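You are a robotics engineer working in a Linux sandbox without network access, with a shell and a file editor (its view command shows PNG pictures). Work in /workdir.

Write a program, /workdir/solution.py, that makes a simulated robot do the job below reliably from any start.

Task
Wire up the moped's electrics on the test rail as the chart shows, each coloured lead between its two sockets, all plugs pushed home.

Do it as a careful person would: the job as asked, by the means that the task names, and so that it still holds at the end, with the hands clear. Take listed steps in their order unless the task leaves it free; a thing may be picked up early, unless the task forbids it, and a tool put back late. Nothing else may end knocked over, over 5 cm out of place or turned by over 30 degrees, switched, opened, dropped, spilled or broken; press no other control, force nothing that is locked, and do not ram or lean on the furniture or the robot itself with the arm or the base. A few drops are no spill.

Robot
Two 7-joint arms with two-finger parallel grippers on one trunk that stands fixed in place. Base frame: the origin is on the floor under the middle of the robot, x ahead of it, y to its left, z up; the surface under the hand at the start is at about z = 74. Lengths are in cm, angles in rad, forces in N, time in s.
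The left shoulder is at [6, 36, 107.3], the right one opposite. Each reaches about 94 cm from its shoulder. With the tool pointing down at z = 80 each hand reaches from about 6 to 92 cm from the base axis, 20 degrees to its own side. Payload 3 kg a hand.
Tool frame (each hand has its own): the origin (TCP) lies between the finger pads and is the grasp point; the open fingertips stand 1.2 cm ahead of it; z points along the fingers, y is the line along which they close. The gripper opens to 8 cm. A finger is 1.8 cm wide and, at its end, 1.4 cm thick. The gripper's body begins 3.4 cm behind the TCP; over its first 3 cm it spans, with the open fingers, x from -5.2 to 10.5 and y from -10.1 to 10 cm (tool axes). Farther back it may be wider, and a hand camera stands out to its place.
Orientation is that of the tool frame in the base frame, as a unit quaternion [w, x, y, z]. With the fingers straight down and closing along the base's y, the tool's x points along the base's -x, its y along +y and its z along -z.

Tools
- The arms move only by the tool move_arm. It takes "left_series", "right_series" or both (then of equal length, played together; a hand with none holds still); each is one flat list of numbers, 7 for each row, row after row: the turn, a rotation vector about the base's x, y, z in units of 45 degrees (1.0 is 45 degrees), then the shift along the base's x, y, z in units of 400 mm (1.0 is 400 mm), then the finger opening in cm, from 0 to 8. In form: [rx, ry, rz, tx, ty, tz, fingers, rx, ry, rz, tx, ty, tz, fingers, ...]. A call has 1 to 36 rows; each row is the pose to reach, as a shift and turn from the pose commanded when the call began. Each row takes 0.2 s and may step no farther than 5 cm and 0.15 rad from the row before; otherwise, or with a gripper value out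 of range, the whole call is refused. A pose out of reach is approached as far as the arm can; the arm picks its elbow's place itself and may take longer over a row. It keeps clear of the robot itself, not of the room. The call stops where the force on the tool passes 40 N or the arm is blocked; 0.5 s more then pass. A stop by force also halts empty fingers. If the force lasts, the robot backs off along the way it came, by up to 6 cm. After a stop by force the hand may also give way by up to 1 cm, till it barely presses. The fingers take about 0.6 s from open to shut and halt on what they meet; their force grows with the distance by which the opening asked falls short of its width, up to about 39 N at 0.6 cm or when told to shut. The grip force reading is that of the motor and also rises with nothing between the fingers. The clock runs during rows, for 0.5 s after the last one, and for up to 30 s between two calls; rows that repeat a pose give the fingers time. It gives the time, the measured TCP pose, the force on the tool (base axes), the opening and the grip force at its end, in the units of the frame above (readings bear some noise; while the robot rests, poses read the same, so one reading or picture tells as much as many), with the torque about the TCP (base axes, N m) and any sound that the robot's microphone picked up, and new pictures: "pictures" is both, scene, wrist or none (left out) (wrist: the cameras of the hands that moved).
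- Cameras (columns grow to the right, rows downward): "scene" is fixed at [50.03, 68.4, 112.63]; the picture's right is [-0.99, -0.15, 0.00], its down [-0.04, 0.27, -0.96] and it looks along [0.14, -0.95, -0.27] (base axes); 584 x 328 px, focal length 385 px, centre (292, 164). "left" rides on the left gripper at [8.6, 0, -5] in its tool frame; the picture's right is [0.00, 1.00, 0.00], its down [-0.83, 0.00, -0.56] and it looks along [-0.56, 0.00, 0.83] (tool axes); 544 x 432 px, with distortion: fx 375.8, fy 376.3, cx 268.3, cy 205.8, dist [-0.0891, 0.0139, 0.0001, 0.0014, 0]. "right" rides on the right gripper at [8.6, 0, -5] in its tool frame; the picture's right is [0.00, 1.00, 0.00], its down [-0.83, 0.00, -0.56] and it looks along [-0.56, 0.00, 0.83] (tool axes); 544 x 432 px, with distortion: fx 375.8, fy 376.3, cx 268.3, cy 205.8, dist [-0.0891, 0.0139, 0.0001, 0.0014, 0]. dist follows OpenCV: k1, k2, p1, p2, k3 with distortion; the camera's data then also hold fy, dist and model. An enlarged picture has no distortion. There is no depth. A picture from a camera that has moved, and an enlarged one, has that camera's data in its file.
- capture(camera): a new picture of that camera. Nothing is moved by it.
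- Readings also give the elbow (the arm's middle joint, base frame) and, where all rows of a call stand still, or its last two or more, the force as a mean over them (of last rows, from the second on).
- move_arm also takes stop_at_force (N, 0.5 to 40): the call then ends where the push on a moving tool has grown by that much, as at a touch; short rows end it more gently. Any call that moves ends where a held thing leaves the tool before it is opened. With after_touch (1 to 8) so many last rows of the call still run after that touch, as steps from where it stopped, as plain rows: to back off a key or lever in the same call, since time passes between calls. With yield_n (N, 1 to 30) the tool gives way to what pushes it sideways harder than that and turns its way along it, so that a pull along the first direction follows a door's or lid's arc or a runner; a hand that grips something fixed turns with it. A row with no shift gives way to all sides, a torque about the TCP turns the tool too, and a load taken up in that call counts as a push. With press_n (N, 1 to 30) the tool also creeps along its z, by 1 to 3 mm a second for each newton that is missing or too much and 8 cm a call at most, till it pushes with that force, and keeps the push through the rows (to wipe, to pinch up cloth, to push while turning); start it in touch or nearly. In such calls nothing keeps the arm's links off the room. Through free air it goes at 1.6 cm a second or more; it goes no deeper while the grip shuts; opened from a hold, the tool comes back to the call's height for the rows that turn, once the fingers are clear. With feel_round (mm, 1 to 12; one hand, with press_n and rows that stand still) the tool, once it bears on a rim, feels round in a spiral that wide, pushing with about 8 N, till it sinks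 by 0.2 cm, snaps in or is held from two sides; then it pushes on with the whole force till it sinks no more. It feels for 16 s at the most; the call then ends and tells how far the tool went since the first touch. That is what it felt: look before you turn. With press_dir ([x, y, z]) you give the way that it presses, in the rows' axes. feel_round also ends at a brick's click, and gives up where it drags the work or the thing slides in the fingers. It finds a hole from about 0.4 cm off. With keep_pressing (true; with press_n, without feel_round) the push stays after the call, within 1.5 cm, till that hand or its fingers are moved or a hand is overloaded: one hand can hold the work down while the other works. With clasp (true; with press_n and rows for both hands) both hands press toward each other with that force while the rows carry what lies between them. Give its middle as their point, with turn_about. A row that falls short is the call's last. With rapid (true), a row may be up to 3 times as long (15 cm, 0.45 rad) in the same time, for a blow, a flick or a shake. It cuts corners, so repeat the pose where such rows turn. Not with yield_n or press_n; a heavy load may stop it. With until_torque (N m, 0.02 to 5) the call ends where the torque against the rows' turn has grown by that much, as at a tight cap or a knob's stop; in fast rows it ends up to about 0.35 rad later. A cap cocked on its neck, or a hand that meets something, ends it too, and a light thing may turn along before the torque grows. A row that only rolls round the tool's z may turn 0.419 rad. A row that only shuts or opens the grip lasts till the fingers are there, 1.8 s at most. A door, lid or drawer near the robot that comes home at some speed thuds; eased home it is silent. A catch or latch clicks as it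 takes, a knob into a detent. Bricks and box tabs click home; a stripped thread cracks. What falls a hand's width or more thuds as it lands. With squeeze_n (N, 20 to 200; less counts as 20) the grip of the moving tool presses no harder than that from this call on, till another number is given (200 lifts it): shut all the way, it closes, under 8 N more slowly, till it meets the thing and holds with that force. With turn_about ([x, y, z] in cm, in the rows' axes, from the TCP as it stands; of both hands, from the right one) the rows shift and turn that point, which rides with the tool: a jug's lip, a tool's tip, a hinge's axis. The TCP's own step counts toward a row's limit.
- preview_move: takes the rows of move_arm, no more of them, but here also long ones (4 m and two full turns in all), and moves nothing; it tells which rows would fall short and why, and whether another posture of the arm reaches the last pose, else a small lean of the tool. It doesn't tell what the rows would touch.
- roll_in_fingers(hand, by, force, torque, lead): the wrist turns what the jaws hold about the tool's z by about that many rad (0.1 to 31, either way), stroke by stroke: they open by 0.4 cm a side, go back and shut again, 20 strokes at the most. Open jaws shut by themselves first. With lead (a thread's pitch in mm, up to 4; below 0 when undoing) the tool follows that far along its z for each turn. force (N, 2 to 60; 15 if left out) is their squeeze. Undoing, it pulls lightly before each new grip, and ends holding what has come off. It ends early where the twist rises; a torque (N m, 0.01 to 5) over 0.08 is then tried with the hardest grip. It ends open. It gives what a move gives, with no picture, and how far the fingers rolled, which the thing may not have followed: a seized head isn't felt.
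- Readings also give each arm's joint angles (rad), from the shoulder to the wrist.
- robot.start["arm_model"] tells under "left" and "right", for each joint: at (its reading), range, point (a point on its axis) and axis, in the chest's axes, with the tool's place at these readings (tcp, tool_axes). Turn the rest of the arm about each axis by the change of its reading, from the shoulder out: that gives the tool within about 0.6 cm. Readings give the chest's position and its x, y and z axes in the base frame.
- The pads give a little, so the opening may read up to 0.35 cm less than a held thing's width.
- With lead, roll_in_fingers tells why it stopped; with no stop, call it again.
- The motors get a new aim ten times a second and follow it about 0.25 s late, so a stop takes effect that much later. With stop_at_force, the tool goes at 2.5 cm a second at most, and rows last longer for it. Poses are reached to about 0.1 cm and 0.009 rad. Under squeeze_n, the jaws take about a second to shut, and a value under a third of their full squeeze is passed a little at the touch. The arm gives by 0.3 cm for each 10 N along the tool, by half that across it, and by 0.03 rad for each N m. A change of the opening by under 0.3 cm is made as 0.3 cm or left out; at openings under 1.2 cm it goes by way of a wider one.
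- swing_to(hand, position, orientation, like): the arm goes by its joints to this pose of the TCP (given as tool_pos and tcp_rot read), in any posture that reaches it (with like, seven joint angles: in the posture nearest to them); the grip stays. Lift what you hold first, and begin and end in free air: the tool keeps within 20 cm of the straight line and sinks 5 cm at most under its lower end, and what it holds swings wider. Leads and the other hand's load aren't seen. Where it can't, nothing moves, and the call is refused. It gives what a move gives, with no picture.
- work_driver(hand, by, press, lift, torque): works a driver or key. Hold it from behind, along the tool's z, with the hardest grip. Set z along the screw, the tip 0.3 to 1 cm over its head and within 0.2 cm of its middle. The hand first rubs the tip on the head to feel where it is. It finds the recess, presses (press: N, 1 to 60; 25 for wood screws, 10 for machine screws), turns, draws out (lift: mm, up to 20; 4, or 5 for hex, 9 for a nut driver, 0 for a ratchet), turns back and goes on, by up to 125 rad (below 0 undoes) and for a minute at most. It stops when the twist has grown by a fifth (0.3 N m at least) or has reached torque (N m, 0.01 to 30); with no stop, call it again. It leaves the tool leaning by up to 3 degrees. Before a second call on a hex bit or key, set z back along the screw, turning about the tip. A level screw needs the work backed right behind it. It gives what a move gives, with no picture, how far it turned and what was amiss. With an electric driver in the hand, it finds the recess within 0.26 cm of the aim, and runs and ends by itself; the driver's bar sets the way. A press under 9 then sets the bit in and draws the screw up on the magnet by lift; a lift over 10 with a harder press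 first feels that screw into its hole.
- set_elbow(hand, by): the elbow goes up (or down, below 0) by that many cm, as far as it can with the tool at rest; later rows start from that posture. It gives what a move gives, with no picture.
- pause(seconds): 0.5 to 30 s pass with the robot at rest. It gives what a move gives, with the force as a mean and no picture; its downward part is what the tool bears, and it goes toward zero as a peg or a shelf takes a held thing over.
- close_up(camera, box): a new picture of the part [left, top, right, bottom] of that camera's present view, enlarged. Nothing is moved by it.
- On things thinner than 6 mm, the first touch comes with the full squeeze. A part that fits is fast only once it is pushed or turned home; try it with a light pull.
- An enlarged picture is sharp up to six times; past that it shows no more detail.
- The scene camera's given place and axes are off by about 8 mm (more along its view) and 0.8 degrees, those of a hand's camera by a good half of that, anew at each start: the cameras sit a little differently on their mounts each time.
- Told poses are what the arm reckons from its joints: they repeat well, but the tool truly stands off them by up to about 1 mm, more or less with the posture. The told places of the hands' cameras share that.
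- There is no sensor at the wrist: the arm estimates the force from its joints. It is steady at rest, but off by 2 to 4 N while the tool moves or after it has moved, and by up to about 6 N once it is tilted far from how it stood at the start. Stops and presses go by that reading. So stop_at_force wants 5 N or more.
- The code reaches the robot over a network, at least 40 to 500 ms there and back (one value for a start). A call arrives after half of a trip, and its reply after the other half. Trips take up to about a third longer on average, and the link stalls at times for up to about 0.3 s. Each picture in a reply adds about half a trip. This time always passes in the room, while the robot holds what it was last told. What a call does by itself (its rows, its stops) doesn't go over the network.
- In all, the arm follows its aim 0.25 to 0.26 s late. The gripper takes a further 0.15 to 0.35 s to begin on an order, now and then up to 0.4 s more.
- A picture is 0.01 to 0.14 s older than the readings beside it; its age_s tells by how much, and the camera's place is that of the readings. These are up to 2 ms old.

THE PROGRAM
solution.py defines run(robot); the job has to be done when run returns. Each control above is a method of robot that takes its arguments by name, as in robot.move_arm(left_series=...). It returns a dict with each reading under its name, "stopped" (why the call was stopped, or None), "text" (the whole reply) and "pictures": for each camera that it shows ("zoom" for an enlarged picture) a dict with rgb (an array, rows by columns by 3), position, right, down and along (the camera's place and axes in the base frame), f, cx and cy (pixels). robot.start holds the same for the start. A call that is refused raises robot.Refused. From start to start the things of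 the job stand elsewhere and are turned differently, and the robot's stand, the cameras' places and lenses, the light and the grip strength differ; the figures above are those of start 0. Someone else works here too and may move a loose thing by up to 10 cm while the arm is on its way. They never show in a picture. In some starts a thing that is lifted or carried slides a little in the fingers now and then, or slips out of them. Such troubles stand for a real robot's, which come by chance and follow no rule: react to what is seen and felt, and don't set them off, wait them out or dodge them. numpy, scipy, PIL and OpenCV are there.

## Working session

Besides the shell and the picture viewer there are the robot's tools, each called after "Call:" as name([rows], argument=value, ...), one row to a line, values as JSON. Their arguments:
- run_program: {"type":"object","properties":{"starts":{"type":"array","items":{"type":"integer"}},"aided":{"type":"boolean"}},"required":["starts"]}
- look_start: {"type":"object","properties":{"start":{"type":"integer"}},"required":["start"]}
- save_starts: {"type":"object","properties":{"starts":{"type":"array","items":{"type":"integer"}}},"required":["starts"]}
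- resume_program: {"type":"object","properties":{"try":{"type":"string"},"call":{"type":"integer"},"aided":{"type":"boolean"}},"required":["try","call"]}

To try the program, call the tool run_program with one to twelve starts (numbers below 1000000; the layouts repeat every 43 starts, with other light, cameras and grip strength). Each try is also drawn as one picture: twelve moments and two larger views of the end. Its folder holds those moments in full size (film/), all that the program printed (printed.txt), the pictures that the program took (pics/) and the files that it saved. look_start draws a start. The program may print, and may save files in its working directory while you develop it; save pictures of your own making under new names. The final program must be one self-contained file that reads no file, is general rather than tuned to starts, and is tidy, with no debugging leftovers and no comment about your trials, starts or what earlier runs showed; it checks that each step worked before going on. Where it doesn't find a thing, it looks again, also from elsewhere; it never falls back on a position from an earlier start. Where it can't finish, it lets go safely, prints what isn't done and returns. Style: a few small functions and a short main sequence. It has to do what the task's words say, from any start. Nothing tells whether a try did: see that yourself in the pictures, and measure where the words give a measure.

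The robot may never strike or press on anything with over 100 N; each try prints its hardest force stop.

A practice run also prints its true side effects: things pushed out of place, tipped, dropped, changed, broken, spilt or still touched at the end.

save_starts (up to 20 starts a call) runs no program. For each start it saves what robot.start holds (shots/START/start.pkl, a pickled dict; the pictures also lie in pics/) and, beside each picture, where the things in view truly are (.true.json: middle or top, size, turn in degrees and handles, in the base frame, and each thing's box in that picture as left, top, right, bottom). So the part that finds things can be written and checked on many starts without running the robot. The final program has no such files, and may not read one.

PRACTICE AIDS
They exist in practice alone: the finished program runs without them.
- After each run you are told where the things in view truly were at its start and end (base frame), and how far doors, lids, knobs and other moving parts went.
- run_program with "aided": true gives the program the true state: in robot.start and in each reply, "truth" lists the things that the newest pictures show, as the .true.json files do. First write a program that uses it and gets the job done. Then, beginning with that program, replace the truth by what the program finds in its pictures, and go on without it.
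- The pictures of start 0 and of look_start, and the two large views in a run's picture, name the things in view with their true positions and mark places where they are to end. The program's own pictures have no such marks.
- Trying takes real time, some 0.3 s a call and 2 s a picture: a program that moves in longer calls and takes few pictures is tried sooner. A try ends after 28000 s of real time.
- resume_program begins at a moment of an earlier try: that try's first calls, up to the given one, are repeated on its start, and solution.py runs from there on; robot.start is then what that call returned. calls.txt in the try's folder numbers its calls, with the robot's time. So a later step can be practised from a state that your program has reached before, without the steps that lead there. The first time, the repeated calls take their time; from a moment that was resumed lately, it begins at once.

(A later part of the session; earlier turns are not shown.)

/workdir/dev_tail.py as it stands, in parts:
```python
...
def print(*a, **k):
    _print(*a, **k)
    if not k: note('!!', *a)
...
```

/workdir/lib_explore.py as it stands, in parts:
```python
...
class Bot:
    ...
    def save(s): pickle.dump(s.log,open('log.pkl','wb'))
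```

```bash
cd /workdir && sed -n 760,1060p solution.py; d=$(find . -type d -name '039_start43003' | head -1); echo $d; cat $d/printed.txt
```

```text
    arm.travel(point + 4 * above, turn)
    if arm.move(point + 0.4 * above, step=0.6, stop_at_force=8):
        arm.move(point, step=0.1, stop_at_force=8)
    if arm.position[2] > point[2] + 0.25:
        raise Trouble("the fingers came down on something")
    arm.move(opening=0)
    if not least < arm.width < most:
        raise Trouble(f"the fingers shut to {arm.width:.2f} cm, which is not what they came for")


def lift(arm):
    """Lifts what the hand holds over the other leads; if it is caught, it is put back."""
    low = arm.aim
    if not arm.move(at_height(low, CARRY_Z), step=2, stop_at_force=12):
        arm.move(low + 0.3 * UP, step=1, stop_at_force=12)
        raise Trouble("the lead was caught or slipped away as it was lifted")


def set_down(arm, spot, z):
    """Lays what the hand holds on the bench at this spot, or as near to it as it gets, and lets go."""
    origin = arm.aim
    if not arm.move(at_height(spot, CARRY_Z), step=2, stop_at_force=12):
        arm.move(arm.aim + at_most(origin - arm.aim, 4), step=2, stop_at_force=12)
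    arm.move(at_height(arm.aim, z + 0.4), step=1, stop_at_force=8)
    arm.let_go()


def tow(arms, bench, colour, in_way, attempt, tried):
    """Draws a lead to free ground: by its middle, or by one end if the other is beside that or plugged in."""
    rail, loose = bench.rail, len(bench.free_sockets(colour)) == 2
    ends = sorted([plug.centre for plug in bench.plugs(colour)] or [bench.far_end(colour)], key=rail.out)
    whole = loose and (in_way or len(ends) < 2 or apart(*ends) > 4)
    wanted = (LEAD_LENGTH / 2, LEAD_LENGTH / 2, 6, 13) if whole else (5, 5, 9, 13)
    point, trail, yaw, opening = plan_pinch(bench, colour, ends[0], wanted[attempt % 4], tried)
    tried.append(point)
    spot, turn = bench.free_spot(colour, point, ends if trail > 16 else ends[:1], trail), hand_turn(yaw, 0)
    arm = arm_for(arms, [(point, turn), (at_height(spot, PINCH_Z), turn)]) or arm_for(arms, [(point, turn)])
    if arm is None:
        raise Trouble(f"neither hand reaches the {colour} lead")
    arm.travel(at_height(point, SAFE_Z), turn, opening)
    arm.travel(point + 7 * UP)
    stretch = Bench([arm.look()], arm.rail, bench.filled).cable_at(colour, point)
    if stretch is None:
        raise Trouble(f"the {colour} lead is not where it was")
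    close_on(arm, at_height(stretch[0], PINCH_Z), turn, 0.08, 0.7)
    away = at_height(point - ends[0], 0) / apart(point, ends[0])
    away -= max(away @ rail.inward, 0) * rail.inward
    arm.travel(arm.aim + np.clip(43 - rail.out(point), 0, 4) * away + 2 * UP, stop_at_force=12)
    if not loose:
        lift(arm)
    set_down(arm, spot, PINCH_Z)


def home_pose(rail, socket):
    """Where the TCP is when a plug that sits as it was taken is home in this socket."""
    position = rail.sockets[socket] - (BODY_HALF + GRIP_BACK) * rail.inward + (GRIP_Z - LYING_Z) * UP
    return position, hand_turn(rail.yaw, TILT)


def pick(arm, plug, yaw, opening):
    """Has a last look at the plug from close by, takes it and lifts it."""
    turn = hand_turn(yaw, TILT)
    above = at_height(plug.at(-GRIP_BACK), GRIP_Z) - turn.apply([0, 0, 7])
    arm.travel(at_height(above, SAFE_Z), turn, opening)
    arm.travel(above)
    view = arm.look()
    near = fit_lying_plug(view, colour_shares(view, arm.rail), plug)
    if near.match < 0.55 or apart(near.centre, plug.centre) > 0.9 or abs(wrap(near.yaw - plug.yaw)) > 0.35:
        raise Trouble(f"the {plug.colour} plug is not where it was")
    close_on(arm, at_height(near.centre - GRIP_BACK * heading(yaw), GRIP_Z), turn, 0.95, 1.36)
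    lift(arm)


def carry(arm, socket):
    """Brings the held plug over the other leads to the front of its socket; stops if its lead is caught."""
    rail, (home, turn) = arm.rail, home_pose(arm.rail, socket)
    waypoint = rail.place(np.clip(rail.out(arm.aim), 12, 20), rail.left(home), CARRY_Z)
    arm.travel(waypoint, turn, step=2, slack=10, stop_at_force=16)
    for higher in (6, 12):
        if arm.reaches([(waypoint, turn), (home + 1.5 * rail.inward, turn)]):
            break
        arm.travel(waypoint + higher * UP, turn, step=2, slack=10)
        arm.swing(waypoint + higher * UP, turn)
    arm.travel(at_height(home - 2.6 * rail.inward, CARRY_Z), turn, step=2, stop_at_force=16)


def sight(arm, colour, socket):
    """The pose in which the held plug would be home. Each of its rims is viewed against the rail's black face."""
    rail, (nominal, turn) = arm.rail, home_pose(arm.rail, socket)
    usual = (GRIP_BACK - BODY_HALF) * rail.inward + (LYING_Z - GRIP_Z) * UP
    arm.travel(nominal - 2.6 * rail.inward - 1.1 * UP, turn, step=1.5)
    rear, match = find_rear(arm.look(FINGER_BOX), rail, arm.position + usual)
    to_rear = rear - arm.position
    arm.travel(arm.aim - 0.9 * UP)
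    view = arm.look(FINGER_BOX)
    to_front = find_front(view, rail, arm.position + to_rear) - arm.position
    pitch = np.arcsin((to_front - to_rear)[2] / (2 * BODY_HALF))
    if match < 0.7 or np.degrees(pitch) > 6 or (to_front + to_rear)[2] / 2 < usual[2] - 0.55:
        raise Trouble(f"the {colour} plug sits badly in the fingers")
    level = Rotation.from_rotvec(pitch * rail.leftward)
    return find_hole(view, rail, socket, np.arange(-125, -54, 7)) - level.apply(to_front), level * turn


def insert(arm, colour, socket):
    """Lines the held plug up with the socket and pushes it in; if the pin stands on the ring, it aims anew."""
    inward = arm.rail.inward
    for higher in (0.04, 0.18, -0.1):
        home, turn = sight(arm, colour, socket)
        arm.travel(home + higher * UP - (PIN_LENGTH + 0.5) * inward, turn, step=1)
        arm.move(home + higher * UP, step=0.3, stop_at_force=12)
        entered = (home - arm.position) @ inward < PIN_LENGTH - 0.45
        if arm.press() or entered:
            return
        arm.move(home - 2.6 * inward, step=0.6)
    raise Trouble(f"the {colour} plug did not go into {SOCKETS[socket]}")


def release(arm):
    """Lets go of a plug in its socket and draws back along the fingers."""
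    arm.move(opening=OPENING)
    arm.travel(arm.aim - arm.aim_turn.apply([0, 0, 6]), stop_at_force=14)


def deliver(arm, bench, colour, socket):
    """Leaves the held plug in its socket; if that fails, lays it down again."""
    try:
        carry(arm, socket)
        insert(arm, colour, socket)
    except Trouble:
        if arm.width > 0.1 and arm.move(at_height(arm.aim, CARRY_Z), stop_at_force=12):
            set_down(arm, bench.free_spot(colour, arm.position, [arm.position], 0), GRIP_Z)
        raise
    bench.filled.add(socket)
    release(arm)


def view_plug(arm, socket):
    """A close picture of this socket's plug from above. An arm too twisted to get there backs off and untwists."""
    rail, hole = arm.rail, arm.rail.sockets[socket]
    for _ in range(2):
        view = arm.look_at(hole - BODY_HALF * rail.inward, 18, rail.yaw, 0, MIDDLE_BOX)
        if view.shows(hole, 100) and view.eye[2] > hole[2] + 12:
            return view
        arm.travel(arm.aim - 15 * rail.inward, slack=np.inf)
        arm.park()
    raise Trouble(f"the {arm.side} camera did not get to {SOCKETS[socket]}")


def make_sure(arm, bench, socket):
    """Looks whether the plug is home. If it is not, it is pressed again, and failing that put in anew."""
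    rail, colour = arm.rail, COLOURS[socket]
    for attempt in range(5):
        gap = find_gap(view_plug(arm, socket), rail, colour, socket)
        if gap is None:
            bench.filled.discard(socket)
            raise Trouble(f"the {colour} plug is not in {SOCKETS[socket]}")
        if gap < HOME_GAP + 0.04 * (attempt > 0):
            return
        home, turn = home_pose(rail, socket)
        arm.travel(arm.aim - 4 * rail.inward)
        close_on(arm, home - gap * rail.inward - 0.4 * UP, turn, 0.95, 1.36, above=-turn.apply(UP))
        if attempt % 2 == 0 and gap < PIN_LENGTH - 0.3:
            arm.travel(arm.aim - np.clip(0.9 - gap, 0, 0.5) * rail.inward, step=0.3)
            arm.press()
            release(arm)
        else:
            arm.travel(arm.aim - (2.6 - gap) * rail.inward, step=0.3)
            bench.filled.discard(socket)
            deliver(arm, bench, colour, socket)
    raise Trouble(f"the {colour} plug was not seen home in {SOCKETS[socket]}")


def plug_in(arms, bench, plug, socket, bold):
    """Takes this plug to its socket; tells whether it could be taken as it lies."""
    grip, (home, turn) = plan_grip(bench, plug, bold), home_pose(bench.rail, socket)
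    arm = grip and arm_for(arms, [(at_height(plug.centre, z), hand_turn(grip[0], TILT)) for z in (SAFE_Z, GRIP_Z)]
                           + [(home + 1.5 * bench.rail.inward, turn)])
    if arm is None:
        return False
    pick(arm, plug, *grip)
    deliver(arm, bench, plug.colour, socket)
    make_sure(arm, bench, socket)
    return True


# ---------------------------------------------------------------- the job

class Record:
    """For each lead: how often and where it was towed, and how many steps and grabs it took since it last got on."""

    def __init__(self):
        self.tows, self.steps, self.grabs = Counter(), Counter(), Counter()
        self.pinched = {colour: [] for colour in WIRING}


def next_lead(bench, record):
    """The lead to go on with, and whether it is only to be towed out of the way."""
    loose = [colour for colour in WIRING if len(bench.free_sockets(colour)) == 2]
    begun = [colour for colour in WIRING if len(bench.free_sockets(colour)) == 1]
    untowed, movable = [[colour for colour in loose if record.tows[colour] < most] for most in (1, 3)]

    def in_way(colour):
        return [other for other in movable if other != colour and colour in loose
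                and (bench.in_lane(other, colour) or other in untowed and bench.lies_on(other, colour))]

    def outermost(colour):
        outer = [other for other in untowed if bench.hems_in(other, colour)]
        return outermost(outer[0]) if outer else colour

    colour = min(begun + loose, key=lambda colour: (record.steps[colour] // 5, len(in_way(colour))))
    if in_way(colour):
        return outermost(in_way(colour)[0]), True
    return colour, colour in movable and any(bench.is_trapped(colour, other) for other in WIRING if other not in loose)


def next_plugs(bench, colour, towed):
    """The plugs to try, with their sockets. Of two, the one ahead goes first, so that the other stays uncovered."""
    plugs, sockets = bench.plugs(colour), bench.free_sockets(colour)
    if len(plugs) < (1 if towed else len(sockets)):
        return []
    rail = bench.rail
    order = 1 if rail.left(rail.sockets[sockets]).mean() > np.mean([rail.left(plug.centre) for plug in plugs]) else -1
    return list(zip(plugs[::order], sockets[::order]))[:2 if towed else 1]


def take_step(arms, bench, record):
    """Puts one plug in. If its lead is in the way, lies badly or has failed twice running, tows that instead."""
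    colour, tow_only = next_lead(bench, record)
    record.steps[colour] += 1
    record.grabs[colour] += 1
    choices = [] if tow_only or record.grabs[colour] > 2 else next_plugs(bench, colour, record.tows[colour])
    if any(plug_in(arms, bench, plug, socket, bold=record.steps[colour] > 2) for plug, socket in choices):
        record.steps[colour] = record.grabs[colour] = 0
        return
    record.tows[colour] += 1
    record.grabs[colour] = 0
    tow(arms, bench, colour, tow_only, record.tows[colour] - 1, record.pinched[colour])
    record.steps[colour] -= tow_only


def check(arms, bench, sockets):
    """Makes sure of the plugs in these sockets, each with the nearer hand; gives those whose plugs are home."""
    home = set()
    for socket in sorted(sockets):
        arm, other = arms if bench.rail.sockets[socket, 1] > 0 else arms[::-1]
        with going_on(arms):
            other.park()
            make_sure(arm, bench, socket)
            home.add(socket)
    return home


@contextmanager
def going_on(arms):
    """After a setback the hands let go and rise, and the work goes on."""
    try:
        yield
    except (Trouble, arms[0].robot.Refused) as trouble:
        print("Setback:", trouble)
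        for arm in arms:
            arm.let_go()


def wire_up(arms):
    """Works until all plugs have been seen home or the steps are used up; gives the sockets that are done."""
    filled, record = set(), Record()
    for step in range(MOST_STEPS):
        with going_on(arms):
            bench = look_over(arms, filled, step)
            doubtful = {socket for socket in COLOURS if bench.shows_plug(socket) != (socket in filled)}
            filled.update(doubtful)
            check(arms, bench, doubtful)
            if len(filled) < len(SOCKETS):
                take_step(arms, bench, record)
            if len(filled) == len(SOCKETS) and len(check(arms, bench, filled)) == len(SOCKETS):
                return filled
    return check(arms, bench, filled) if filled else filled


def run(robot):
    left, right = arms = [Arm(robot, "left"), Arm(robot, "right")]
    home = set()
    with going_on(arms):
        right.park()
        survey(left, find_rail(left))
        left.park()
        survey(right, left.rail)
        home = wire_up(arms)
    for arm in arms:
        with going_on(arms):
            arm.park()
    missing = [name for socket, name in enumerate(SOCKETS) if socket not in home]
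    print("Not done: no plug was seen home in " + ", ".join(missing) if missing else "All ten plugs are home.")
./runs/039_start43003
Setback: the fingers shut to 1.06 cm, which is not what they came for
Setback: the right hand did not get to its place (stopped in row 1 (right hand): the force on the tool changed by as much as was asked; the commanded pose now lies on the row's line, as far along as the tool got)
Setback: the right hand did not get to its place (stopped in row 1 (right hand): the force on the tool changed by as much as was asked; the commanded pose now lies on the row's line, as far along as the tool got)
Setback: the right hand did not get to its place (stopped in row 1 (right hand): the force on the tool changed by as much as was asked; the commanded pose now lies on the row's line, as far along as the tool got)
Setback: the fingers came down on something
Setback: the right hand did not get to its place (stopped in row 2 (right hand): the force on the tool changed by as much as was asked; the commanded pose now lies on the row's line, as far along as the tool got)
Setback: the fingers came down on something
Setback: the red lead is not where it was
Setback: the fingers shut to 0.00 cm, which is not what they came for
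Setback: the red plug did not go into REAR
All ten plugs are home.
```

```bash
cd /workdir && cat endsheet.py; ls runs/039_start43003; ls runs/039_start43003/pics | grep png | tail -14; python3 - <<'E'
import glob
from PIL import Image
fs=sorted(glob.glob('runs/039_start43003/pics/*.png'))[-11:-9]
print(fs)
ims=[Image.open(f).convert('RGB') for f in fs]
W=sum(i.width for i in ims);H=max(i.height for i in ims)
s=Image.new('RGB',(W,H));x=0
for i in ims: s.paste(i,(x,0));x+=i.width
s.thumbnail((1200,700));s.save('tmp/coil_43003.png')
E
for d in runs/038_* runs/039_*; do [ -d $d ] && echo "$d setbacks=$(grep -c Setback $d/printed.txt) $(tail -1 $d/printed.txt)"; done
```

```text
import sys,glob,cv2,numpy as np
rows=[]
for r in sys.argv[1:]:
    d=glob.glob(f'runs/{r}')[0]
    fs=sorted(glob.glob(d+'/pics/*_zoom.png'),key=lambda f:int(f.split('/')[-1].split('_')[0]))[-10:]
    ims=[]
    for f in fs:
        im=cv2.imread(f); h,w=im.shape[:2]
        im=im[int(h*.12):int(h*.80),int(w*.36):int(w*.64)]
        im=cv2.resize(im,(128,int(128*im.shape[0]/im.shape[1])),interpolation=cv2.INTER_AREA)
        ims.append(im)
    row=np.hstack(ims)
    row=np.clip(row.astype(float)*(80/max(row.mean(),1)),0,255).astype(np.uint8)
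    cv2.putText(row,d.split('start')[-1],(2,12),0,0.45,(0,255,255),1)
    rows.append(row)
cv2.imwrite('tmp/endsheet.png',np.vstack(rows))
calls.txt
film
film.png
pics
printed.txt
solution.py
917_left.png
920_left.png
926_right.png
939_right.png
942_right.png
945_left.png
948_left.png
954_right.png
966_zoom.png
969_zoom.png
977_zoom.png
980_zoom.png
988_zoom.png
991_zoom.png
['runs/039_start43003/pics/939_right.png', 'runs/039_start43003/pics/942_right.png']
runs/038_start2028 setbacks=0 All ten plugs are home.
runs/038_start2032 setbacks=0 All ten plugs are home.
runs/038_start2033 setbacks=0 All ten plugs are home.
runs/038_start2034 setbacks=0 All ten plugs are home.
runs/038_start2035 setbacks=0 All ten plugs are home.
runs/038_start2036 setbacks=1 All ten plugs are home.
runs/038_start2037 setbacks=0 All ten plugs are home.
runs/038_start2038 setbacks=0 All ten plugs are home.
runs/038_start2039 setbacks=1 All ten plugs are home.
runs/038_start2040 setbacks=0 All ten plugs are home.
runs/038_start2041 setbacks=0 All ten plugs are home.
runs/038_start2071 setbacks=0 All ten plugs are home.
runs/039_start43002 setbacks=0 All ten plugs are home.
runs/039_start43003 setbacks=10 All ten plugs are home.
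runs/039_start43006 setbacks=2 All ten plugs are home.
runs/039_start43021 setbacks=1 All ten plugs are home.
runs/039_start43022 setbacks=0 All ten plugs are home.
runs/039_start43023 setbacks=0 All ten plugs are home.
runs/039_start43025 setbacks=0 All ten plugs are home.
runs/039_start43027 setbacks=0 All ten plugs are home.
runs/039_start43030 setbacks=0 All ten plugs are home.
runs/039_start43033 setbacks=0 All ten plugs are home.
runs/039_start43035 setbacks=0 All ten plugs are home.
runs/039_start43038 setbacks=1 All ten plugs are home.
```

```bash
cd /workdir && python3 - <<'E'
import glob
from PIL import Image, ImageEnhance
fs=sorted(glob.glob('runs/039_start43003/pics/*_zoom.png'),key=lambda f:int(f.split('/')[-1].split('_')[0]))
fs=[fs[-11],fs[-1]]
print(fs)
ims=[ImageEnhance.Brightness(Image.open(f).convert('RGB')).enhance(1.3) for f in fs]
W=sum(i.width for i in ims);H=max(i.height for i in ims)
s=Image.new('RGB',(W,H));x=0
for i in ims: s.paste(i,(x,0));x+=i.width
s.thumbnail((1300,700));s.save('tmp/coil_tail_43003.png')
E
cat runs/039_start43006/printed.txt; cmp solution.py runs/039_start43003/solution.py && echo same-file
```

```text
['runs/039_start43003/pics/1192_zoom.png', 'runs/039_start43003/pics/1235_zoom.png']
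Setback: the red plug is not where it was
Setback: the red plug is not where it was
All ten plugs are home.
same-file
```

View /workdir/tmp/coil_tail_43003.png

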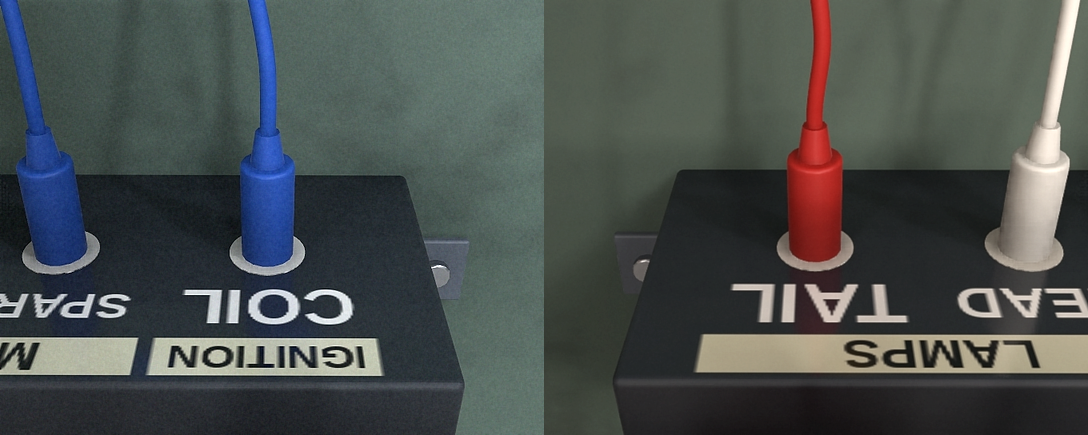

